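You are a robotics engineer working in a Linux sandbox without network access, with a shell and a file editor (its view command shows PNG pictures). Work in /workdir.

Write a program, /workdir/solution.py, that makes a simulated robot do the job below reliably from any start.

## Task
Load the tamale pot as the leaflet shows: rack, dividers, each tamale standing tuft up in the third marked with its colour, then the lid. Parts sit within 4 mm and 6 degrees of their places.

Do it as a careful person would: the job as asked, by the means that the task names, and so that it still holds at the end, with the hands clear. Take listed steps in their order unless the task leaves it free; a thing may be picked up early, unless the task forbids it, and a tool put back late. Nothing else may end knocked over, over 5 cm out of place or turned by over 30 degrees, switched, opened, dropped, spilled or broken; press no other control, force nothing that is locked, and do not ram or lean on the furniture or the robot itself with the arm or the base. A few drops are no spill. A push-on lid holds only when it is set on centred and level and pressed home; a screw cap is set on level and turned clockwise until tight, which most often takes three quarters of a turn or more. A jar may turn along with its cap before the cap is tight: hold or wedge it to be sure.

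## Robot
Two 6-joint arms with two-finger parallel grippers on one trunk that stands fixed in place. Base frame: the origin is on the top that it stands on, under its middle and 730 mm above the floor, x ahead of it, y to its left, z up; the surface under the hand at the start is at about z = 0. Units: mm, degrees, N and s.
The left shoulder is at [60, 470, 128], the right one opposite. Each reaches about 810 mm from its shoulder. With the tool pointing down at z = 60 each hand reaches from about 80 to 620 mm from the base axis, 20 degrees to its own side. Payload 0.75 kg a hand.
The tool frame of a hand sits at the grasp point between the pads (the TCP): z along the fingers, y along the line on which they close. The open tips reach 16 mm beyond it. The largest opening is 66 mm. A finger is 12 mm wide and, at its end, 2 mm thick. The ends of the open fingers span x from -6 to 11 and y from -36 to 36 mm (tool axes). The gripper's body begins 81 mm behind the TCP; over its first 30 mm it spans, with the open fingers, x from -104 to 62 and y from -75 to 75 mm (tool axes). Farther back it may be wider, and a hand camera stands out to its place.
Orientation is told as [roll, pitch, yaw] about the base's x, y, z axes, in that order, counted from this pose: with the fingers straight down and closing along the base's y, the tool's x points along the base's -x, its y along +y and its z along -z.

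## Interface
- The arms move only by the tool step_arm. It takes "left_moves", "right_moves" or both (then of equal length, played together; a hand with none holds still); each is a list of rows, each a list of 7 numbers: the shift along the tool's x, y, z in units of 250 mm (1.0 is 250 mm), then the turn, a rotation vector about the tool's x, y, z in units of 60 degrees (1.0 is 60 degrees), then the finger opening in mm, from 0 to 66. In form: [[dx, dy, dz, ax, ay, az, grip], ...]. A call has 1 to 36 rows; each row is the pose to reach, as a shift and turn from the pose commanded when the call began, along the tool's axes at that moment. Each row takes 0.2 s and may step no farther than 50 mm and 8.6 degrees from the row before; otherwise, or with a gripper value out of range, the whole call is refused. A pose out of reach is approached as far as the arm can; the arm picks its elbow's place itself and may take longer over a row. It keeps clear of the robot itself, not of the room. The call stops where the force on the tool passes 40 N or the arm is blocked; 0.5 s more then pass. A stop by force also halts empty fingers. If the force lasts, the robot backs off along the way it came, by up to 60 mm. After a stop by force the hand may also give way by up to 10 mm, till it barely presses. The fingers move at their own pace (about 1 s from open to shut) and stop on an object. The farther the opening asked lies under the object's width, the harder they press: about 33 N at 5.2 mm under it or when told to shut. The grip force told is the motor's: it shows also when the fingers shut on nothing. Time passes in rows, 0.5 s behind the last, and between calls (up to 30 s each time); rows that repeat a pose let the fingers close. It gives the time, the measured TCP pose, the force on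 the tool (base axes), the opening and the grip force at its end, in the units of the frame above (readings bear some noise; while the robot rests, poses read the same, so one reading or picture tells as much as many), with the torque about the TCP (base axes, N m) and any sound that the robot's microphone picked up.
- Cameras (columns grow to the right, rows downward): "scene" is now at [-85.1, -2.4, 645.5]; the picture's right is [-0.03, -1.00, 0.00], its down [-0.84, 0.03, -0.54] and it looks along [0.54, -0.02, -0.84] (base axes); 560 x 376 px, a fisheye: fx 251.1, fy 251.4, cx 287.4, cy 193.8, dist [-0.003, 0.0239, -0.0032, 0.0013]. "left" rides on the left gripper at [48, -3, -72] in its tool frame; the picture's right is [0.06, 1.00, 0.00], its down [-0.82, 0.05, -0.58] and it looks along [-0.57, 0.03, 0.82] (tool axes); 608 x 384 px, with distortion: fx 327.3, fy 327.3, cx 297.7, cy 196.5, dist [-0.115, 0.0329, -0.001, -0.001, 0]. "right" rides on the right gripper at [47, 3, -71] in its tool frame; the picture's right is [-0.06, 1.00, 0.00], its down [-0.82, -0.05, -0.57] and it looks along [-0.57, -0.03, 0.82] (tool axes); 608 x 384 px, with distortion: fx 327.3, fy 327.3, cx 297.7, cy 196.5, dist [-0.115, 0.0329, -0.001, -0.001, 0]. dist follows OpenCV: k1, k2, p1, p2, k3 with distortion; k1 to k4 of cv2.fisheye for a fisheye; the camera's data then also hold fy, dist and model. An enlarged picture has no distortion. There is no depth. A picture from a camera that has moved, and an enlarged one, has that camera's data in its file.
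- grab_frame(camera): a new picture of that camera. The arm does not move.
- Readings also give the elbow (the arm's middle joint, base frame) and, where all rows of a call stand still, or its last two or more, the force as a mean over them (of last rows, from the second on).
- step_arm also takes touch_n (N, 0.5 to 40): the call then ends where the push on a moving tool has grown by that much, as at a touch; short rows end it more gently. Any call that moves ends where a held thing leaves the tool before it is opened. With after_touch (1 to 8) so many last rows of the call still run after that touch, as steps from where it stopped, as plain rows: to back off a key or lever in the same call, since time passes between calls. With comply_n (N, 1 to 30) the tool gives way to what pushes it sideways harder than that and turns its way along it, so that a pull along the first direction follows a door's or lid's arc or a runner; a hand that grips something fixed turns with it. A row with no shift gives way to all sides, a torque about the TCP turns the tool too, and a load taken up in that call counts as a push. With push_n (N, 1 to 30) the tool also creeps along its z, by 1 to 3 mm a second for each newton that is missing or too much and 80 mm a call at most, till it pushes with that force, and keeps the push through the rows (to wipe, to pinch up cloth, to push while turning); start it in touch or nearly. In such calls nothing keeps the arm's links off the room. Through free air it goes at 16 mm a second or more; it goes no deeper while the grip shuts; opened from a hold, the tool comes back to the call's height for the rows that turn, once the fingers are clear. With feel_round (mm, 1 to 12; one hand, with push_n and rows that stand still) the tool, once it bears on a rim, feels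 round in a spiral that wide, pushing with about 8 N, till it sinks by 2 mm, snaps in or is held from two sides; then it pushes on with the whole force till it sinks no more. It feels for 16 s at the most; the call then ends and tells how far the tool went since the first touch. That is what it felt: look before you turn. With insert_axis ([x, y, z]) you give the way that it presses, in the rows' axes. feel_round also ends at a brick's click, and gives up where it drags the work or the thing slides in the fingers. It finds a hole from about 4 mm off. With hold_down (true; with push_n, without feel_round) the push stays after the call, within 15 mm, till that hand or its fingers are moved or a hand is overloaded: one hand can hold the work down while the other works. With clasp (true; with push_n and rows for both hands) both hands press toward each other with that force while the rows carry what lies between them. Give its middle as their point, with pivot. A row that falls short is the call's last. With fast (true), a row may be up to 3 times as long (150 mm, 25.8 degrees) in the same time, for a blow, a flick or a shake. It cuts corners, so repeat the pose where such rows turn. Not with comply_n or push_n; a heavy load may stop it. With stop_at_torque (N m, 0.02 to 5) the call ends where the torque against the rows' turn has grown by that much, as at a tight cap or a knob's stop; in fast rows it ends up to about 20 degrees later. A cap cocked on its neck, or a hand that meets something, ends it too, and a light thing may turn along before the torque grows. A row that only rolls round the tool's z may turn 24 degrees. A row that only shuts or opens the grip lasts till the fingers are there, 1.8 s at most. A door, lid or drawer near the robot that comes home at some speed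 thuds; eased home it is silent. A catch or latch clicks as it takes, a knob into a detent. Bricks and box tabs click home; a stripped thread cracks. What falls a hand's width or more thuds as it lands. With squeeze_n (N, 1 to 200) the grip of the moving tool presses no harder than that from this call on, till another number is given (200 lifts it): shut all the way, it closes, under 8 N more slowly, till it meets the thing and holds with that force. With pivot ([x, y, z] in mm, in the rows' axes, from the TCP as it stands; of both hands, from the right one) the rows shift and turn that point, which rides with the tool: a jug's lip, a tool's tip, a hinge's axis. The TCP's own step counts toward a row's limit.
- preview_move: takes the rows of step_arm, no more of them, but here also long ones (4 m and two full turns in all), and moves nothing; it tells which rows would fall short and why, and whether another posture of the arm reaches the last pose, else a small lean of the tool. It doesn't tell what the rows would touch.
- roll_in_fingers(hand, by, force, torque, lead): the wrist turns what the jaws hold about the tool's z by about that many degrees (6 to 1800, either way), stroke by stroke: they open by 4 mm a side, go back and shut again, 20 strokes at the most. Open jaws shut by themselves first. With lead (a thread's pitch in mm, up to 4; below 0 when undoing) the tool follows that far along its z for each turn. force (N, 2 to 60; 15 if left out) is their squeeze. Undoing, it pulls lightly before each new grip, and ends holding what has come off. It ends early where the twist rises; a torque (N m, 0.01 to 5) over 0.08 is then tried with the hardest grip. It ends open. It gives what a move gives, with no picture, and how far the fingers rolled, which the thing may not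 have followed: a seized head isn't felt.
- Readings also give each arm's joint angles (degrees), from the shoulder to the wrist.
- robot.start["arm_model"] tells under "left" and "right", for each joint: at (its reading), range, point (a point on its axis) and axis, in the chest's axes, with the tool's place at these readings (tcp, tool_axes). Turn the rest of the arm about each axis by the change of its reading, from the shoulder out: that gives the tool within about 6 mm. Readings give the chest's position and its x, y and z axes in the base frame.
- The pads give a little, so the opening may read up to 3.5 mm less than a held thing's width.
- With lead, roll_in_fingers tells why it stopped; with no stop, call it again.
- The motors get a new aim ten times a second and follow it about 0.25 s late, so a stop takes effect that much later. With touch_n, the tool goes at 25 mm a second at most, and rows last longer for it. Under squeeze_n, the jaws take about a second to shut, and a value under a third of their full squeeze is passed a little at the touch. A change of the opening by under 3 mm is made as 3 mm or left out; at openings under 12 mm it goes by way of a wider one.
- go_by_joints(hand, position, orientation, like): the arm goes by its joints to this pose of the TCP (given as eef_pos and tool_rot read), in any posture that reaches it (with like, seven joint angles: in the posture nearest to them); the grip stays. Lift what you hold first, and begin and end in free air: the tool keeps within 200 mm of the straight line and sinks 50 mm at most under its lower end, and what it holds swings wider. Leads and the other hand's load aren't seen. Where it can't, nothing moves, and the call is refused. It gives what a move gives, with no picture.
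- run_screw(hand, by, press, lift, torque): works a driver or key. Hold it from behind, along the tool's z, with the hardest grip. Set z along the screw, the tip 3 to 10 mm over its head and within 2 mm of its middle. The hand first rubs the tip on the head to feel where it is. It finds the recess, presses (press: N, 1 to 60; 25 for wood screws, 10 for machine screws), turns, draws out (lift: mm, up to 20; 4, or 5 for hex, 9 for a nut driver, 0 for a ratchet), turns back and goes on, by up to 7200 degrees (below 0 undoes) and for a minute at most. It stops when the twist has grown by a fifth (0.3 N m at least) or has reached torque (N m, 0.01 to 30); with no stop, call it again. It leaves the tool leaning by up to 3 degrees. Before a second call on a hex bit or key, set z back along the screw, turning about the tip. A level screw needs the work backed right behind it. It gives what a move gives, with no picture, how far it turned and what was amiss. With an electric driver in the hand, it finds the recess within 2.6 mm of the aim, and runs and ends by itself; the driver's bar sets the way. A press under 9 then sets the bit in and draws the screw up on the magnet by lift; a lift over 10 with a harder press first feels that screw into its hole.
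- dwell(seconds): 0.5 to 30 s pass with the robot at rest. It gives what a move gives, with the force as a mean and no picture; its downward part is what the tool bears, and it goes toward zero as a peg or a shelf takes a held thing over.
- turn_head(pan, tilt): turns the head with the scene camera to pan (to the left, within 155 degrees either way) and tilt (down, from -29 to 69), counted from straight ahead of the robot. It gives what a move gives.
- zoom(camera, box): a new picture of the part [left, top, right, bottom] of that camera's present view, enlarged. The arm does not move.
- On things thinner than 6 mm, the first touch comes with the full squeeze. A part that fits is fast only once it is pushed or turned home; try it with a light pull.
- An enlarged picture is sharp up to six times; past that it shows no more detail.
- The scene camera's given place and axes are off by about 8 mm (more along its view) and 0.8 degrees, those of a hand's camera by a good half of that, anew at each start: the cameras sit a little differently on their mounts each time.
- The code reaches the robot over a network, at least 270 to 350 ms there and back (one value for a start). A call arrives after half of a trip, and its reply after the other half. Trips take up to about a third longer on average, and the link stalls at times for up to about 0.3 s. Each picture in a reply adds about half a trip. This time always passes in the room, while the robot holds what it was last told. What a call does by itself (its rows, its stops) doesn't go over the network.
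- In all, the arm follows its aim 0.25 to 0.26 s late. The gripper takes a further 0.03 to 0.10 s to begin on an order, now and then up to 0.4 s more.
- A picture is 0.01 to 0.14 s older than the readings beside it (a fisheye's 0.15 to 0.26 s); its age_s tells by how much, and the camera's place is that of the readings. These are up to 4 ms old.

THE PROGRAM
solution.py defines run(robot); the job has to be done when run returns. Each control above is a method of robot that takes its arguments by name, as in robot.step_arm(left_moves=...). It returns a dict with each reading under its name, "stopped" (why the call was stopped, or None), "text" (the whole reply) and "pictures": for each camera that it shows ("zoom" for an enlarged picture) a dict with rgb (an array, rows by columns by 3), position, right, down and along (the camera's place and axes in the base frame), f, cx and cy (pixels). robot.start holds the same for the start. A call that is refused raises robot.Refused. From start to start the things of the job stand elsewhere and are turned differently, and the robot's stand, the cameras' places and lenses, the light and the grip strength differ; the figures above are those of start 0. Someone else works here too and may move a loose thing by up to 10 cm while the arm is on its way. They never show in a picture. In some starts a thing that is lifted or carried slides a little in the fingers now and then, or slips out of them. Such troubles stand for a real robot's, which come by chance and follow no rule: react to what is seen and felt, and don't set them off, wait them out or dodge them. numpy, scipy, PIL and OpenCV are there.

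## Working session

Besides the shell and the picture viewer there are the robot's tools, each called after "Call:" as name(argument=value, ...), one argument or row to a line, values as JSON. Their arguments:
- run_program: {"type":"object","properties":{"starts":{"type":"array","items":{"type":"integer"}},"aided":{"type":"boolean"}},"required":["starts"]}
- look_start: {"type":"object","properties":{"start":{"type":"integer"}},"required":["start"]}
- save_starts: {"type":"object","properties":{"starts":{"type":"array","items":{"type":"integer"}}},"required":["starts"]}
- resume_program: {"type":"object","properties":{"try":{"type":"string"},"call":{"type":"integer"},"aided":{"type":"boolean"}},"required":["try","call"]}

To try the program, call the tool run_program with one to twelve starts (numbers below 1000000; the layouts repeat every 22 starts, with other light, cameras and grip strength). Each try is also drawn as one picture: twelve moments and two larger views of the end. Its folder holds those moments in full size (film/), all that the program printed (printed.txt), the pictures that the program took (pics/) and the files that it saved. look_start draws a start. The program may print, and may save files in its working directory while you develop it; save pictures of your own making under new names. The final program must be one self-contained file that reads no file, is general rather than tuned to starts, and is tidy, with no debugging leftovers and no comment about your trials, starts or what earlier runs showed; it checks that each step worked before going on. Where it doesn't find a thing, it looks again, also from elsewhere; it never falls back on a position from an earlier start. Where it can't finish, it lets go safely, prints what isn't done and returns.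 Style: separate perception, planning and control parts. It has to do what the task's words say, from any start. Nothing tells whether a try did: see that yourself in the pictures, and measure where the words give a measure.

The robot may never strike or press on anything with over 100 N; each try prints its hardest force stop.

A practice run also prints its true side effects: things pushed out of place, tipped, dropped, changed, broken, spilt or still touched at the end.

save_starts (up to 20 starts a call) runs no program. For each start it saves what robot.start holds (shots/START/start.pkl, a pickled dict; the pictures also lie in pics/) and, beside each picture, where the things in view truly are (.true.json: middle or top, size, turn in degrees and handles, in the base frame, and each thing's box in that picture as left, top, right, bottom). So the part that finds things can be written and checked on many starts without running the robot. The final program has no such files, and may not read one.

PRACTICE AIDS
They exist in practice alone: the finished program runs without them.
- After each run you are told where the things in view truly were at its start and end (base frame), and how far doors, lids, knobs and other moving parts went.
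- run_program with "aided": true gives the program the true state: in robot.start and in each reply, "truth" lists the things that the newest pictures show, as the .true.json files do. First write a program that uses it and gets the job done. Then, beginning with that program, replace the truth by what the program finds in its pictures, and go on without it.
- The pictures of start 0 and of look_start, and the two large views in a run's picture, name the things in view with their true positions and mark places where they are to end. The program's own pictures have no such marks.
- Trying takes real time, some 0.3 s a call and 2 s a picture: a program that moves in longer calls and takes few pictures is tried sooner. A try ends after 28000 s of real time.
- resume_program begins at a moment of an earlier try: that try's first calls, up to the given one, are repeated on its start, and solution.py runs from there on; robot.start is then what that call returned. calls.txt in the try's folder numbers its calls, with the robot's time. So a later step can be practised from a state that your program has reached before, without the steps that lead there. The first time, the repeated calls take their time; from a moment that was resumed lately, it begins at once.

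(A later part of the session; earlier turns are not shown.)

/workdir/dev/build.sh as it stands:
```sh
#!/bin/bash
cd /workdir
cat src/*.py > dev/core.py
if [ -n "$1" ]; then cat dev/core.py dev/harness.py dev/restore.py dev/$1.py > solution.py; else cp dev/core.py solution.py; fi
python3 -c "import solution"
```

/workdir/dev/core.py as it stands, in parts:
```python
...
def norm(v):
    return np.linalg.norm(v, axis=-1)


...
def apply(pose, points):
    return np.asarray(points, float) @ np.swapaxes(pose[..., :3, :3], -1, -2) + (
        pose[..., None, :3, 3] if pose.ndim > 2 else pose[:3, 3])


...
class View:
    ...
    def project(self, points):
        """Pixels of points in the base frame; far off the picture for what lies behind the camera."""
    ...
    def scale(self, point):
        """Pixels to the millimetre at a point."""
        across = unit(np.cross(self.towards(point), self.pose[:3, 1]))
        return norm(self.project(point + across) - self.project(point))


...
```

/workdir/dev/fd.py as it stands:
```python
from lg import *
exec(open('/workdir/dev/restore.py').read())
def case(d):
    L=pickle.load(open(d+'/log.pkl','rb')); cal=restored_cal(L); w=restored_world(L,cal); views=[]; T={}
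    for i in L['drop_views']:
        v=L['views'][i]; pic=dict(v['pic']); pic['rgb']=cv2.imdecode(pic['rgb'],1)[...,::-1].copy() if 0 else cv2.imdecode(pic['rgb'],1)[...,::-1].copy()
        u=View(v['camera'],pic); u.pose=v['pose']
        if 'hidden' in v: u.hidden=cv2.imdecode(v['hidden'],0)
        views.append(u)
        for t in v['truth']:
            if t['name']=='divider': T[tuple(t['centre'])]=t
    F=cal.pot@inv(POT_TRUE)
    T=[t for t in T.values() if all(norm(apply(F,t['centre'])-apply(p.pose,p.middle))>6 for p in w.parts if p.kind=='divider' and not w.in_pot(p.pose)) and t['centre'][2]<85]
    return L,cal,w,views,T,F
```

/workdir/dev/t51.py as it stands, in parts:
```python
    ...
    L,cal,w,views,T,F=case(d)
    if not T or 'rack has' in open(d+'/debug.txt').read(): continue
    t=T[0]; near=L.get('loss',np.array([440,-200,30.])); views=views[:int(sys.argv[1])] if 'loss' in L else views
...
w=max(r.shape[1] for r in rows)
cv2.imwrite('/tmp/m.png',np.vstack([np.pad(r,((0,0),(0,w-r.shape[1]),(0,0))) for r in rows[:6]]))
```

Call:
run_program(
  starts=[166,167,168,169,170,171],
  aided=true,
)

```text
start 166: the program ran to its end; ended at 383 s after 248 calls; force stops 0; side effects: none; picture: runs/031_start166/film.png
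truly, at the start (base frame, mm): steaming rack middle [168.0, 268.0, 58.0], turned 98.0 degrees; divider middle [447.0, -170.0, 58.0], turned 0.0 degrees; divider middle [447.0, -240.0, 58.0], turned 0.0 degrees; divider middle [447.0, -310.0, 58.0], turned 0.0 degrees; green tamale middle [189.0, -142.0, 59.0], turned 127.0 degrees; green tamale middle [249.0, -247.0, 59.0], turned -69.0 degrees; green tamale middle [72.0, -311.0, 20.0], turned -88.0 degrees; red tamale middle [175.0, 4.0, 59.0], turned 44.0 degrees; red tamale middle [342.0, -172.0, 59.0], turned 98.0 degrees; red tamale middle [363.0, -358.0, 59.0], turned 69.0 degrees; pink tamale middle [49.0, -128.0, 50.0], turned -97.0 degrees; pink tamale middle [272.0, -172.0, 59.0], turned -121.0 degrees; pink tamale middle [446.0, -363.0, 59.0], turned 160.0 degrees; tamale pot lid middle [420.0, 290.0, 31.0], turned -90.0 degrees; milk fudge middle [230.0, 701.0, 9.0], turned 176.0 degrees; coconut bar middle [90.0, 691.0, 9.0], turned -175.0 degrees
truly, at the end (base frame, mm): steaming rack middle [333.0, -2.0, 67.0], turned 150.0 degrees; divider middle [310.0, -42.0, 88.0], turned 60.0 degrees; divider middle [309.0, 39.0, 88.0], turned 120.0 degrees; divider middle [381.0, -1.0, 88.0], turned 0.0 degrees; green tamale middle [189.0, -142.0, 59.0], turned 127.0 degrees; green tamale middle [249.0, -247.0, 59.0], turned -69.0 degrees; green tamale middle [72.0, -311.0, 20.0], turned -88.0 degrees; red tamale middle [175.0, 4.0, 59.0], turned 44.0 degrees; red tamale middle [342.0, -172.0, 59.0], turned 98.0 degrees; red tamale middle [363.0, -358.0, 59.0], turned 69.0 degrees; pink tamale middle [49.0, -128.0, 50.0], turned -97.0 degrees; pink tamale middle [272.0, -172.0, 59.0], turned -121.0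 degrees; pink tamale middle [446.0, -363.0, 59.0], turned 160.0 degrees; tamale pot lid middle [420.0, 290.0, 31.0], turned -90.0 degrees; milk fudge middle [230.0, 701.0, 9.0], turned 176.0 degrees; coconut bar middle [90.0, 691.0, 9.0], turned -175.0 degrees
DIVIDERS IN

start 167: the program ran to its end; ended at 344 s after 229 calls; force stops 0; side effects: none; picture: runs/031_start167/film.png
truly, at the start (base frame, mm): steaming rack middle [249.0, 213.0, 63.0], turned -90.0 degrees; divider middle [447.0, -170.0, 58.0], turned 0.0 degrees; divider middle [447.0, -240.0, 58.0], turned 0.0 degrees; divider middle [447.0, -310.0, 58.0], turned 0.0 degrees; green tamale middle [228.0, -466.0, 19.0], turned 179.0 degrees; green tamale middle [297.0, -235.0, 59.0], turned 140.0 degrees; green tamale middle [79.0, -161.0, 50.0], turned -41.0 degrees; red tamale middle [178.0, -98.0, 59.0], turned 101.0 degrees; red tamale middle [476.0, -114.0, 59.0], turned 60.0 degrees; red tamale middle [593.0, -350.0, 19.0], turned 92.0 degrees; pink tamale middle [87.0, 49.0, 50.0], turned -63.0 degrees; pink tamale middle [293.0, -319.0, 59.0], turned 144.0 degrees; pink tamale middle [432.0, -366.0, 59.0], turned -59.0 degrees; tamale pot lid middle [420.0, 290.0, 31.0], turned -90.0 degrees; milk fudge middle [230.0, 701.0, 9.0], turned 176.0 degrees; tamale pot middle [332.0, -2.0, 80.0], turned -90.0 degrees
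truly, at the end (base frame, mm): steaming rack middle [333.0, -2.0, 67.0], turned -90.0 degrees; divider middle [310.0, -43.0, 88.0], turned 59.0 degrees; divider middle [308.0, 41.0, 88.0], turned 121.0 degrees; divider middle [381.0, -1.0, 88.0], turned 0.0 degrees; green tamale middle [228.0, -466.0, 19.0], turned 179.0 degrees; green tamale middle [297.0, -235.0, 59.0], turned 140.0 degrees; green tamale middle [79.0, -161.0, 50.0], turned -41.0 degrees; red tamale middle [178.0, -98.0, 59.0], turned 101.0 degrees; red tamale middle [476.0, -114.0, 59.0], turned 60.0 degrees; red tamale middle [593.0, -350.0, 19.0], turned 92.0 degrees; pink tamale middle [87.0, 49.0, 50.0], turned -63.0 degrees; pink tamale middle [293.0, -319.0, 59.0], turned 144.0 degrees; pink tamale middle [432.0, -366.0, 59.0], turned -59.0 degrees; tamale pot lid middle [420.0, 290.0, 31.0], turned -90.0 degrees; milk fudge middle [230.0, 701.0, 9.0], turned 176.0 degrees; coconut bar middle [90.0, 691.0, 9.0], turned -175.0 degrees
DIVIDERS IN

start 168: the program ran to its end; ended at 359 s after 230 calls; force stops 0; side effects: none; picture: runs/031_start168/film.png
truly, at the start (base frame, mm): steaming rack middle [218.0, 244.0, 63.0], turned 5.0 degrees; divider middle [447.0, -170.0, 58.0], turned 0.0 degrees; divider middle [447.0, -240.0, 58.0], turned 0.0 degrees; divider middle [447.0, -310.0, 58.0], turned 0.0 degrees; green tamale middle [23.0, -164.0, 50.0], turned 171.0 degrees; green tamale middle [262.0, -475.0, 19.0], turned 176.0 degrees; green tamale middle [201.0, -51.0, 59.0], turned -172.0 degrees; red tamale middle [200.0, -172.0, 59.0], turned -144.0 degrees; red tamale middle [480.0, -92.0, 59.0], turned -161.0 degrees; red tamale middle [495.0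, -352.0, 59.0], turned 84.0 degrees; pink tamale middle [251.0, -251.0, 59.0], turned -145.0 degrees; pink tamale middle [60.0, -98.0, 50.0], turned 153.0 degrees; pink tamale middle [368.0, -286.0, 59.0], turned 4.0 degrees; tamale pot lid middle [452.0, 325.0, 31.0], turned -89.0 degrees; tamale pot middle [332.0, -2.0, 80.0], turned -90.0 degrees; milk fudge middle [230.0, 701.0, 9.0], turned 176.0 degrees
truly, at the end (base frame, mm): steaming rack middle [332.0, -2.0, 67.0], turned 30.0 degrees; divider middle [307.0, -43.0, 88.0], turned 60.0 degrees; divider middle [308.0, 39.0, 88.0], turned 120.0 degrees; divider middle [381.0, -1.0, 88.0], turned 0.0 degrees; green tamale middle [23.0, -164.0, 50.0], turned 171.0 degrees; green tamale middle [262.0, -475.0, 19.0], turned 176.0 degrees; green tamale middle [201.0, -51.0, 59.0], turned -172.0 degrees; red tamale middle [200.0, -172.0, 59.0], turned -144.0 degrees; red tamale middle [480.0, -92.0, 59.0], turned -161.0 degrees; red tamale middle [495.0, -352.0, 59.0], turned 84.0 degrees; pink tamale middle [251.0, -251.0, 59.0], turned -144.0 degrees; pink tamale middle [60.0, -98.0, 50.0], turned 153.0 degrees; pink tamale middle [368.0, -286.0, 59.0], turned 4.0 degrees; tamale pot lid middle [452.0, 325.0, 31.0], turned -89.0 degrees; milk fudge middle [230.0, 701.0, 9.0], turned 176.0 degrees; coconut bar middle [90.0, 691.0, 9.0], turned -175.0 degrees
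DIVIDERS IN

start 169: the program ran to its end; ended at 342 s after 231 calls; force stops 0; side effects: none; picture: runs/031_start169/film.png
truly, at the start (base frame, mm): steaming rack middle [249.0, 213.0, 63.0], turned -90.0 degrees; divider middle [447.0, -170.0, 58.0], turned 0.0 degrees; divider middle [447.0, -240.0, 58.0], turned 0.0 degrees; divider middle [447.0, -310.0, 58.0], turned 0.0 degrees; green tamale middle [262.0, -268.0, 59.0], turned 159.0 degrees; green tamale middle [197.0, -77.0, 59.0], turned 136.0 degrees; green tamale middle [71.0, -136.0, 20.0], turned 90.0 degrees; red tamale middle [174.0, -240.0, 59.0], turned 13.0 degrees; red tamale middle [466.0, 90.0, 59.0], turned -77.0 degrees; red tamale middle [274.0, -476.0, 20.0], turned 0.0 degrees; pink tamale middle [174.0, -324.0, 59.0], turned 164.0 degrees; pink tamale middle [203.0, -478.0, 19.0], turned -5.0 degrees; pink tamale middle [376.0, -476.0, 19.0], turned -176.0 degrees; tamale pot lid middle [420.0, 290.0, 31.0], turned -90.0 degrees; milk fudge middle [230.0, 701.0, 9.0], turned 176.0 degrees; tamale pot middle [332.0, -2.0, 80.0], turned -90.0 degrees
truly, at the end (base frame, mm): steaming rack middle [333.0, -2.0, 67.0], turned -90.0 degrees; divider middle [309.0, -42.0, 88.0], turned 60.0 degrees; divider middle [309.0, 39.0, 88.0], turned 120.0 degrees; divider middle [381.0, -2.0, 88.0], turned 0.0 degrees; green tamale middle [262.0, -268.0, 59.0], turned 159.0 degrees; green tamale middle [197.0, -77.0, 59.0], turned 136.0 degrees; green tamale middle [71.0, -136.0, 20.0], turned 90.0 degrees; red tamale middle [174.0, -240.0, 59.0], turned 13.0 degrees; red tamale middle [466.0, 90.0, 59.0], turned -77.0 degrees; red tamale middle [274.0, -476.0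, 20.0], turned 0.0 degrees; pink tamale middle [174.0, -324.0, 59.0], turned 164.0 degrees; pink tamale middle [203.0, -478.0, 19.0], turned -5.0 degrees; pink tamale middle [376.0, -476.0, 19.0], turned -176.0 degrees; tamale pot lid middle [420.0, 290.0, 31.0], turned -90.0 degrees; milk fudge middle [230.0, 701.0, 9.0], turned 176.0 degrees; coconut bar middle [90.0, 691.0, 9.0], turned -175.0 degrees
DIVIDERS IN

start 170: the program ran to its end; ended at 364 s after 235 calls; force stops 0; side effects: none; picture: runs/031_start170/film.png
truly, at the start (base frame, mm): steaming rack middle [161.0, 276.0, 60.0], turned -127.0 degrees; divider middle [447.0, -170.0, 58.0], turned 0.0 degrees; divider middle [447.0, -240.0, 58.0], turned 0.0 degrees; divider middle [447.0, -310.0, 58.0], turned 0.0 degrees; green tamale middle [78.0, -118.0, 19.0], turned -83.0 degrees; green tamale middle [66.0, -258.0, 50.0], turned 102.0 degrees; green tamale middle [66.0, -82.0, 50.0], turned 159.0 degrees; red tamale middle [276.0, -324.0, 59.0], turned -27.0 degrees; red tamale middle [477.0, 112.0, 59.0], turned -55.0 degrees; red tamale middle [355.0, -412.0, 50.0], turned -128.0 degrees; pink tamale middle [191.0, -344.0, 59.0], turned 49.0 degrees; pink tamale middle [308.0, -182.0, 59.0], turned 13.0 degrees; pink tamale middle [342.0, -242.0, 59.0], turned -74.0 degrees; tamale pot lid middle [490.0, 351.0, 31.0], turned -161.0 degrees; milk fudge middle [230.0, 701.0, 9.0], turned 176.0 degrees; tamale pot middle [332.0, -2.0, 80.0], turned -90.0 degrees
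truly, at the end (base frame, mm): steaming rack middle [332.0, -3.0, 67.0], turned -90.0 degrees; divider middle [309.0, -43.0, 88.0], turned 59.0 degrees; divider middle [308.0, 39.0, 88.0], turned 121.0 degrees; divider middle [379.0, -2.0, 88.0], turned 1.0 degrees; green tamale middle [78.0, -118.0, 19.0], turned -83.0 degrees; green tamale middle [66.0, -258.0, 50.0], turned 102.0 degrees; green tamale middle [66.0, -82.0, 50.0], turned 159.0 degrees; red tamale middle [276.0, -324.0, 59.0], turned -27.0 degrees; red tamale middle [477.0, 112.0, 59.0], turned -55.0 degrees; red tamale middle [355.0, -412.0, 50.0], turned -128.0 degrees; pink tamale middle [191.0, -344.0, 59.0], turned 49.0 degrees; pink tamale middle [308.0, -182.0, 59.0], turned 13.0 degrees; pink tamale middle [342.0, -242.0, 59.0], turned -74.0 degrees; tamale pot lid middle [490.0, 351.0, 31.0], turned -161.0 degrees; milk fudge middle [230.0, 701.0, 9.0], turned 176.0 degrees; coconut bar middle [90.0, 691.0, 9.0], turned -175.0 degrees
DIVIDERS IN

start 171: the program ran to its end; ended at 380 s after 247 calls; force stops 0; side effects: none; picture: runs/031_start171/film.png
truly, at the start (base frame, mm): steaming rack middle [162.0, 248.0, 58.0], turned 99.0 degrees; divider middle [447.0, -170.0, 58.0], turned 0.0 degrees; divider middle [447.0, -240.0, 58.0], turned 0.0 degrees; divider middle [447.0, -310.0, 58.0], turned 0.0 degrees; green tamale middle [218.0, -203.0, 59.0], turned 30.0 degrees; green tamale middle [167.0, -102.0, 59.0], turned 115.0 degrees; green tamale middle [60.0, -205.0, 50.0], turned 73.0 degrees; red tamale middle [215.0, -466.0, 19.0], turned 1.0 degrees; red tamale middle [475.0, -8.0, 59.0], turned 32.0 degrees; red tamale middle [332.0,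 -374.0, 59.0], turned -32.0 degrees; pink tamale middle [296.0, -167.0, 59.0], turned -179.0 degrees; pink tamale middle [178.0, 78.0, 59.0], turned 37.0 degrees; pink tamale middle [423.0, -477.0, 20.0], turned -179.0 degrees; tamale pot lid middle [410.0, 350.0, 31.0], turned -23.0 degrees; milk fudge middle [230.0, 701.0, 9.0], turned 176.0 degrees
truly, at the end (base frame, mm): steaming rack middle [334.0, -1.0, 67.0], turned 150.0 degrees; divider middle [309.0, -43.0, 88.0], turned 60.0 degrees; divider middle [308.0, 40.0, 88.0], turned 121.0 degrees; divider middle [379.0, -1.0, 88.0], turned 0.0 degrees; green tamale middle [218.0, -203.0, 59.0], turned 30.0 degrees; green tamale middle [167.0, -102.0, 59.0], turned 115.0 degrees; green tamale middle [60.0, -205.0, 50.0], turned 73.0 degrees; red tamale middle [215.0, -466.0, 19.0], turned 1.0 degrees; red tamale middle [475.0, -8.0, 59.0], turned 32.0 degrees; red tamale middle [332.0, -374.0, 59.0], turned -32.0 degrees; pink tamale middle [296.0, -167.0, 59.0], turned -179.0 degrees; pink tamale middle [178.0, 78.0, 59.0], turned 37.0 degrees; pink tamale middle [423.0, -477.0, 20.0], turned -179.0 degrees; tamale pot lid middle [410.0, 350.0, 31.0], turned -22.0 degrees; milk fudge middle [230.0, 701.0, 9.0], turned 176.0 degrees; coconut bar middle [90.0, 691.0, 9.0], turned -175.0 degrees
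DIVIDERS IN
```

```bash
cd /workdir; mkdir -p /tmp/src_031; cp src/*.py /tmp/src_031/; grep -c REGRASPED runs/031*/debug.txt; grep -h "RETARGET\|RETRY\|Setback" runs/031*/debug.txt | sed 's/^#[0-9]* [0-9]*s //' | sort | uniq -c; grep -h "measure_load2 divider" runs/031*/debug.txt | cut -c1-170 | awk '{print}' | head -40; sed -n '/ASKEW/,$p' runs/031_start166/debug.txt | head -42 | cut -c1-150
```

```text
runs/031_start166/debug.txt:3
runs/031_start167/debug.txt:2
runs/031_start168/debug.txt:2
runs/031_start169/debug.txt:2
runs/031_start170/debug.txt:2
runs/031_start171/debug.txt:3
      1 RETARGET False 
     11 RETARGET False forced none
      1 RETARGET True 
      2 RETARGET True forced none
#120 197s   fit6 measure_load2 divider 58 0.92 x2 d [  9.7  -1.5 -23.3  -0.3 -12.3   0.2] true [362.  46. 194.] err [ 1.3  0.3 -2.1] tilt 12.5/13 dyaw -0.7
#138 224s   fit8 measure_load2 divider 47 0.84 x1 d [ 1.5 -1.6 -3.1 -0.1  0.2  0.5] true [358.  38. 213.] err [ 0.5  0.2 -1.9] tilt 0.6/1 dyaw 0.2
#170 270s   fit12 measure_load2 divider 57 0.89 x4 d [  5.4  -1.  -23.1   0.1  -9.2   0.5] true [307.  43. 195.] err [-0.1 -0.1 -1.7] tilt 9.1/9 dyaw -0.4
#186 294s   fit14 measure_load2 divider 45 0.79 x1 d [ 1.8 -1.5 -1.3 -0.8  0.2  0.8] true [309.  40. 211.] err [-0.9 -0.4  0.1] tilt 1.0/1 dyaw -0.1
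#215 334s   fit18 measure_load2 divider 55 0.93 x3 d [11.  -1.7 -7.5 -0.5 -9.4  0.9] true [313. -32. 207.] err [ 0.6  0.2 -1. ] tilt 9.1/9 dyaw 0.2
#231 357s   fit20 measure_load2 divider 47 0.75 x1 d [-0.5  0.9 -1.2 -0.5 -0.7  1.4] true [308. -39. 214.] err [-1.7  1.1  1.5] tilt 1.0/1 dyaw 1.2
#119 189s   fit6 measure_load2 divider 52 0.87 x1 d [ 2.6  0.5 -5.7  2.2 -9.8 -0.8] true [359.  41. 204.] err [-2.7 -0.2  4. ] tilt 9.7/11 dyaw -0.9
#137 214s   fit8 measure_load2 divider 53 0.88 x1 d [ 3.8 -2.3 -0.1  0.1  0.1 -0.1] true [359.  42. 215.] err [ 0.4  0.1 -1. ] tilt 0.5/0 dyaw -0.5
#168 258s   fit12 measure_load2 divider 49 0.80 x5 d [ -6.8  -1.8 -20.2  -0.1  -2.7  -0.7] true [313.  33. 195.] err [ 0.6 -0.2 -1.6] tilt 2.4/3 dyaw -0.8
#184 281s   fit14 measure_load2 divider 39 0.70 x8 d [-0.9 -1.5  0.  -1.2  0.6 -1. ] true [311.  38. 213.] err [-0.5 -1.1 -0.4] tilt 1.6/0 dyaw -1.3
#212 319s   fit18 measure_load2 divider 55 0.95 x1 d [ 0.7  1.4  2.2  0.  -0.7  0.9] true [308. -41. 214.] err [-2.9  0.5  1.9] tilt 0.7/0 dyaw 0.2
#120 200s   fit6 measure_load2 divider 56 0.92 x1 d [ 1.2  0.6 -1.  -0.1 -0.3 -0.4] true [358.  39. 212.] err [-0.7 -0.2 -0.4] tilt 0.3/0 dyaw -0.5
#149 242s   fit10 measure_load2 divider 56 0.92 x3 d [ 10.7   0.9 -10.9  -0.1 -17.    0.2] true [303.  47. 204.] err [-0.8  0.  -0.1] tilt 16.7/17 dyaw 0.2
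#166 268s   fit12 measure_load2 divider 54 0.93 x1 d [ 1.7  0.6 -1.4 -0.8 -0.3 -0.1] true [307.  40. 216.] err [ 0.5  0.2 -2.3] tilt 1.0/0 dyaw 0.0
#196 309s   fit16 measure_load2 divider 57 0.98 x3 d [ 17.8   0.4  -8.2   0.1 -16.9   0.2] true [317. -26. 207.] err [-0.5  0.5 -0.2] tilt 17.1/17 dyaw -0.0
#213 333s   fit18 measure_load2 divider 64 0.94 x1 d [-1.6  0.3 -0.2  0.4  0.  -0. ] true [307. -44. 214.] err [-0.6  0.3 -0.9] tilt 0.1/0 dyaw -0.1
#120 192s   fit6 measure_load2 divider 60 0.98 x2 d [ 11.4  -1.  -12.6  -0.  -20.    0. ] true [362.  49. 204.] err [ 1.1  0.3 -2.2] tilt 19.9/20 dyaw 0.3
#138 217s   fit8 measure_load2 divider 47 0.81 x1 d [-1.1 -0.4 -1.2 -0.2  0.  -0.2] true [358.  38. 211.] err [-1.8  0.1  0.3] tilt 0.1/0 dyaw 0.0
#169 259s   fit12 measure_load2 divider 53 0.91 x4 d [ -9.   -0.9 -14.2   0.2   1.3  -0.2] true [312.  31. 199.] err [ 0.5  0.1 -1.1] tilt 1.7/1 dyaw -0.1
#198 298s   fit16 measure_load2 divider 56 0.86 x3 d [  3.1  -1.7 -13.3  -0.3 -13.4   0.6] true [310. -41. 202.] err [ 1.  -0.3 -1.9] tilt 13.1/13 dyaw 0.8
#214 319s   fit18 measure_load2 divider 56 0.93 x1 d [ 0.6  0.6 -0.6 -0.3  0.1 -0.2] true [310. -42. 212.] err [-1.6  0.   0.7] tilt 0.5/0 dyaw -0.3
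#121 199s   fit6 measure_load2 divider 57 0.97 x2 d [ -1.1   0.5 -16.3   0.1  -6.2  -0.6] true [356.  38. 195.] err [-0.4 -0.1 -1. ] tilt 5.8/6 dyaw 0.2
#139 225s   fit8 measure_load2 divider 54 0.92 x1 d [ 1.1  1.3 -1.7  0.2  0.1 -0.7] true [354.  41. 213.] err [ 0.7 -0.1 -1.5] tilt 0.3/0 dyaw -0.5
#168 267s   fit12 measure_load2 divider 57 0.92 x4 d [ 16.2   1.5  -9.4   0.2 -19.8   0. ] true [299.  51. 204.] err [-0.7 -0.1 -0.4] tilt 19.6/20 dyaw -0.3
#184 292s   fit14 measure_load2 divider 43 0.77 x1 d [ 0.7  0.8 -1.6  0.4  1.  -0.8] true [308.  37. 213.] err [ 0.2 -0.  -1.4] tilt 1.3/0 dyaw -0.9
#212 332s   fit18 measure_load2 divider 61 0.98 x3 d [-13.4   0.4  -6.9  -0.1  15.6  -0.4] true [300. -56. 208.] err [ 0.2  0.4 -0.8] tilt 16.0/16 dyaw -0.4
#216 336s   fit19 measure_load2 divider 57 0.92 x1 d [-0.8 -0.4 -1.   0.1  0.1  0.2] true [308. -43. 214.] err [ 0.2 -0.2 -1.8] tilt 0.3/0 dyaw 0.4
#119 195s   fit6 measure_load2 divider 61 0.97 x2 d [  8.6   0.1  -9.3   0.  -14.3  -0.6] true [361.  46. 206.] err [-0.8  0.1 -0.7] tilt 14.1/14 dyaw -0.7
#137 223s   fit8 measure_load2 divider 55 0.92 x1 d [ 1.2  0.4 -0.8  0.  -0.5  0. ] true [358.  41. 213.] err [-0.7 -0.3 -0.7] tilt 0.2/0 dyaw 0.1
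#165 265s   fit12 measure_load2 divider 51 0.96 x2 d [-14.2  -0.9  -1.3   0.1  19.1   0.2] true [316.  27. 213.] err [-0.2  0.1 -0.7] tilt 19.6/20 dyaw 0.4
#182 289s   fit14 measure_load2 divider 43 0.77 x7 d [-2.  -2.6 -0.  -1.4  1.5 -1.4] true [311.  39. 216.] err [-0.1 -0.8 -1. ] tilt 2.5/1 dyaw -1.5
#210 328s   fit18 measure_load2 divider 58 0.87 x3 d [ 2.5  1.  -6.5 -0.2 13.   0.5] true [309. -39. 210.] err [-1.2  0.  -1.2] tilt 13.0/13 dyaw 0.7
#226 350s   fit20 measure_load2 divider 64 0.91 x1 d [ 0.6  0.8  1.1  0.4  0.  -0.3] true [308. -43. 216.] err [-0.8 -0.   0.3] tilt 0.4/0 dyaw -0.1
ASKEW 18.548224538174267 12.94396502754276
#109 181s   fit4 take divider 20 0.95 x1 d [-0.1 -0.3 -0.1 -0.  -0.  -0.1] true [ 447. -310.   58.] err [-2.8 -0.3  0. ] tilt 1.6/2 dyaw -0.1
#110 184s     straight z 136 miss [-0.2 -1.  -0. ] [0.1 0.1 0.1] w 26.0 F [-5.4 -2.6 -1.6]
#111 184s   fit5 take divider 16 0.94 x1 d [ 0.  -0.2 -0.   0.  -0.   0. ] true [ 447. -310.   58.] err [-2.8 -0.5  0. ] tilt 1.6/2 dyaw -0.1
#112 186s     straight z 110 miss [-0.1  1.   0.5] [0.1 0.2 0. ] w 26.0 F [0.9 0.1 3.1]
#113 188s   grip 0 {'squeeze_n': 30} width 0.7 force 33.3
#114 190s     straight z 143 miss [-0.4 -1.3 -0.8] [-0.2  0.1 -0.1] w 0.7 F [ 0.3 -0.2 -4.3]
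#118 197s     travel right [361.  43. 247.] miss [ 1.5 -0.   0.2] w 0.7
#120 197s   fit6 measure_load2 divider 58 0.92 x2 d [  9.7  -1.5 -23.3  -0.3 -12.3   0.2] true [362.  46. 194.] err [ 1.3  0.3 -2.1] tilt 12.5/13 dyaw
RETARGET False forced none
REGRASP
#123 205s     travel right [ 278. -334.  148.] miss [ 1.4  2.1 -0.7] w 0.7
#124 205s   fit7 measure_load1 divider 8 1.00 x1 d [ 0.   0.3  0.1 -0.1 -0.   0.1] true [ 272. -336.   95.] err [-2.9  0.4 -2.6] tilt 0.3/1 dyaw -0.1
#125 207s     straight z 135 miss [ 0.9  1.9 -0.2] [0.1 0.1 0.2] w 0.7 F [-0.4  0.5  2.4]
#126 208s     straight z 127 miss [1.6 1.  0.4] [-0.   0.   0.1] w 0.7 F [0.4 0.8 2. ]
#127 209s     straight z 120 miss [ 1.3 -0.3  0.8] [ 0.   0.  -0.1] w 0.7 F [-0.2  0.4  2.5]
#128 210s     straight z 115 miss [ 1.7 -0.   0.6] [-0.   0.  -0.1] w 0.7 F [ 1.1 -0.1  2.3]
#129 211s     straight z 111 miss [1.1 0.5 0.7] [ 0.1  0.1 -0. ] w 0.7 F [0.6 0.  2. ]
#130 213s   grip 10 {} width 9.7 force 0.0
#131 214s     straight z 90 miss [1.4 0.3 1.8] [0.1 0.1 0.1] w 9.7 F [4.  3.  0.4]
#132 216s   grip 0 {} width 0.7 force 33.1
#133 218s     straight z 126 miss [0.7 0.1 0.7] [-0.1  0.3 -0.1] w 0.7 F [-0.6  0.8 -5.5]
REGRASPED
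#136 224s     travel right [362.  44. 248.] miss [ 1.3 -0.7 -0.9] w 0.7
#138 224s   fit8 measure_load2 divider 47 0.84 x1 d [ 1.5 -1.6 -3.1 -0.1  0.2  0.5] true [358.  38. 213.] err [ 0.5  0.2 -1.9] tilt 0.6/1 dyaw 0.2
#141 231s     travel right [389.  -3. 251.] miss [ 0.1  0.6 -0.4] w 0.7
#142 232s     straight z 247 miss [-1.1  2.1 -0.8] [0.  0.2 0.1] w 0.7 F [ 7.8 14.5  5.4]
#143 234s     straight z 247 miss [0.9 0.2 0.2] [ 0.3 -0.  -0.1] w 0.7 F [ 6.9 14.2  3.3]
#144 234s   slid? False v53 4 1.00 true [377.  -1. 212.] err [-0.2 -0.8 -1.3] tilt 0.3/0 dyaw -0.1
#145 236s     straight z 227 miss [-0.8  0.   0.9] [ 0.2 -0.   0. ] w 0.7 F [ 6.8 13.4  4.1]
#146 236s   slid? False v54 4 1.00 true [375.  -1. 193.] err [ 0.1 -1.  -1.5] tilt 0.2/0 dyaw 0.0
#147 238s     straight z 213 miss [ 1.3 -1.3 -0. ] [ 0.   0.1 -0.1] w 0.7 F [ 5.8 12.4  3. ]
#148 239s     straight z 213 miss [-1.   1.3 -0.1] [ 0.1 -0.1 -0.1] w 0.7 F [ -4.8 -10.5  -4.6]
#149 240s     straight z 213 miss [-0.5 -0.1 -0.2] [-0.2  0.1 -0. ] w 0.7 F [ 5.9 12.4  2.7]
#150 240s   slid? False v55 4 1.00 true [379.  -2. 178.] err [-0.7 -0.4 -1.7] tilt 0.3/0 dyaw 0.0
#151 242s     straight z 197 miss [ 0.9 -0.4  0.1] [-0.   0.2  0.1] w 0.7 F [ 6.6 12.1  3. ]
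#152 242s   slid? False v56 3 0.75 true [380.  -1. 163.] err [-0.4 -1.5 -2.4] tilt 0.2/0 dyaw 0.2
#153 246s     straight z 121 miss [ 1.1 -0.3  1.4] [ 0.  -0.2 -0.1] w 0.7 F [-0.4 -1.4  6. ]
#154 247s   grip 10 {} width 9.7 force 0.1
#155 249s     straight z 144 miss [-1.   0.6 -1.2] [0.1 0.  0. ] w 9.7 F [ 0.4  0.6 -3.8]
#156 250s     straight z 179 miss [0.  0.1 2.1] [0.2 0.  0.1] w 25.8 F [ 0.1  1.1 -2.8]
#157 250s   fit9 check divider 21 1.00 x1 d [ 0.   0.9 -0.   0.8 -0.   0.1] true [381.  -1.  88.] err [-2.1 -0.3 -1.5] tilt 0.8/0 dyaw 0.1
```

```bash
cd /workdir/dev; export OMP_NUM_THREADS=1; cat > t62.py <<'E'
from fd import *
ims=[]
for d in sorted(glob.glob('/workdir/runs/02[89]*')):
    L,cal,w,views,T,F=case(d)
    txt=open(d+'/debug.txt').read(); drop=[l for l in txt.split('\n') if l.startswith('DROP')]
    print(d[-12:],drop,[(t['centre'],t['tilt'],t['yaw']) for t in T])
    if T and 'rack has' not in txt:
        v=[v for v in views if v.camera=='scene']; p=apply(F,np.array(T[0]['centre']))
        v=min(v,key=lambda v: norm(v.project(p)-v.size/2)); c=v.project(p).astype(int); h=int(110*v.scale(p))
        im=np.pad(v.rgb,((h,h),(h,h),(0,0)))[c[1]:c[1]+2*h,c[0]:c[0]+2*h,::-1]; im=cv2.resize(im,(230,230)).copy(); cv2.putText(im,d[-3:],(3,15),0,0.5,(0,0,255),2); ims.append(im)
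while len(ims)%6: ims.append(ims[0]*0)
cv2.imwrite('/tmp/m.png',np.vstack([np.hstack(ims[i:i+6]) for i in range(0,len(ims),6)]))
E
python3 t62.py; grep -A12 "left the tool" ../runs/022_start59/debug.txt | grep -v travel | cut -c1-220 | head -30
```

```text
028_start130 ['DROP 0 height 22'] [([443.0, -276.0, 58.0], 49, 0.0)]
028_start131 ['DROP 2 height 25'] [([446.0, -172.0, 58.0], 0, 0.0)]
028_start132 ['DROP 0 height 92'] [([447.0, -276.0, 58.0], 49, 0.0)]
028_start133 ['DROP 1 height 124'] [([447.0, -206.0, 58.0], 49, 0.0)]
028_start134 ['DROP 1 height 24'] [([443.0, -239.0, 58.0], 4, 0.0)]
028_start135 ['DROP 2 height 66'] [([433.0, -170.0, 28.0], 90, -39.0)]
028_start136 ['DROP 1 height 65'] [([456.0, -206.0, 58.0], 49, 0.0)]
028_start137 ['DROP 1 height 64'] [([453.0, -245.0, 58.0], 4, 0.0)]
028_start138 ['DROP 0 height 122'] [([449.0, -292.0, 28.0], 90, 0.0)]
028_start139 ['DROP 2 height 30'] [([440.0, -113.0, 19.0], 101, 1.0)]
028_start140 ['DROP 0 height 70'] [([443.0, -276.0, 58.0], 49, 0.0)]
028_start141 ['DROP 2 height 39'] [([443.0, -169.0, 58.0], 4, 0.0)]
029_start142 ['DROP 1 row 5 of 19'] [([343.0, -175.0, 10.0], 90, 103.0)]
029_start143 ['DROP 1 row 5 of 19'] [([440.0, -190.0, 53.0], 26, 0.0)]
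029_start144 ['DROP 2 row 2 of 13'] [([439.0, -118.0, 20.0], 101, 0.0)]
029_start145 ['DROP 2 row 4 of 11'] [([387.0, -128.0, 37.0], 57, 25.0)]
029_start146 ['DROP 2 row 4 of 11'] [([386.0, -126.0, 33.0], 62, 25.0)]
029_start147 ['DROP 0 row 4 of 12'] [([441.0, -245.0, 76.0], 8, 4.0)]
029_start148 [] []
029_start149 ['DROP 0 row 3 of 12'] [([446.0, -257.0, 55.0], 22, 0.0)]
029_start150 ['DROP 2 row 4 of 11'] [([392.0, -125.0, 35.0], 60, 25.0)]
029_start151 ['DROP 2 row 2 of 11'] [([426.0, -143.0, 24.0], 97, -60.0)]
029_start152 [] [([461.0, -310.0, 58.0], 3, 0.0)]
029_start153 ['DROP 2 row 5 of 11'] [([295.0, -153.0, 10.0], 90, 19.0)]
   [call 176 stopped: stopped in row 6 (right hand): the held thing left the tool; the commanded pose is now the measured one]
#176 264s !! Setback: the right arm did not get through: stopped in row 6 (right hand): the held thing left the tool; the commanded pose is now the measured one
#178 269s     straight z 308 miss [-0.2  0.6 -2.7] [-0.2  0.3 -0. ] w 0.0 F [-6.9 -6.5 -6.5]
#182 273s   pot v69 154 0.96 [ 0.1  0.2 -0. ]
#191 290s   fit19 examine divider 77 0.83 x1 d [-1.7 -0.3  0.  -1.5  0.  -0.2] true [380.  -1.  88.] err [-2.7 -1.1 -1.5] tilt 1.5/0 dyaw -0.2
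#191 290s   fit20 examine divider 59 0.67 x1 d [0.4 0.6 0.6 1.4 0.1 0.7] true [309.  40.  88.] err [-1.2 -1.  -0.9] tilt 1.4/0 dyaw 0.7
#191 290s   fit21 examine divider NONE 63 0.45 x10 d [-3.1  1.7 18.7  2.4  4.  -0.6] true [380.  -1.  88.] err [-68.5 -39.7  17.1] tilt 4.7/0 dyaw 59.5
#191 290s INSPECTED xxx........... []
#206 297s   fit22 confirm lid 75 0.97 x1 d [ 6.7  3.3  0.9  0.2 -0.3 -0. ] true [420. 290.  31.] err [-1.4 -0.7  0.4] tilt 0.4/0
```

View /tmp/m.png

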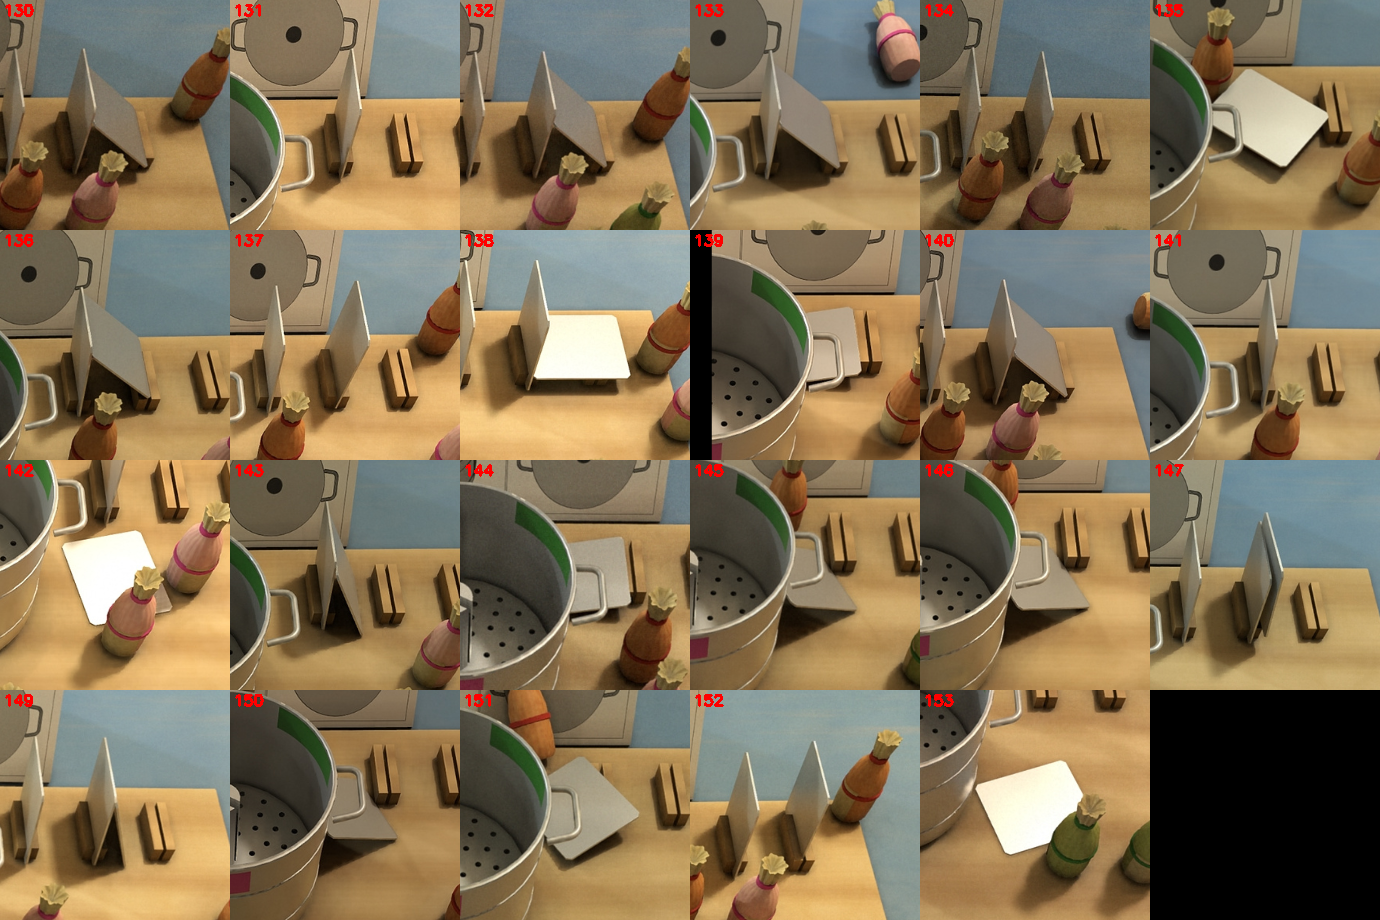

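```bash
cd /workdir; dev/build.sh none; awk 'length>120' dev/core.py
```

```text
(no output)
```

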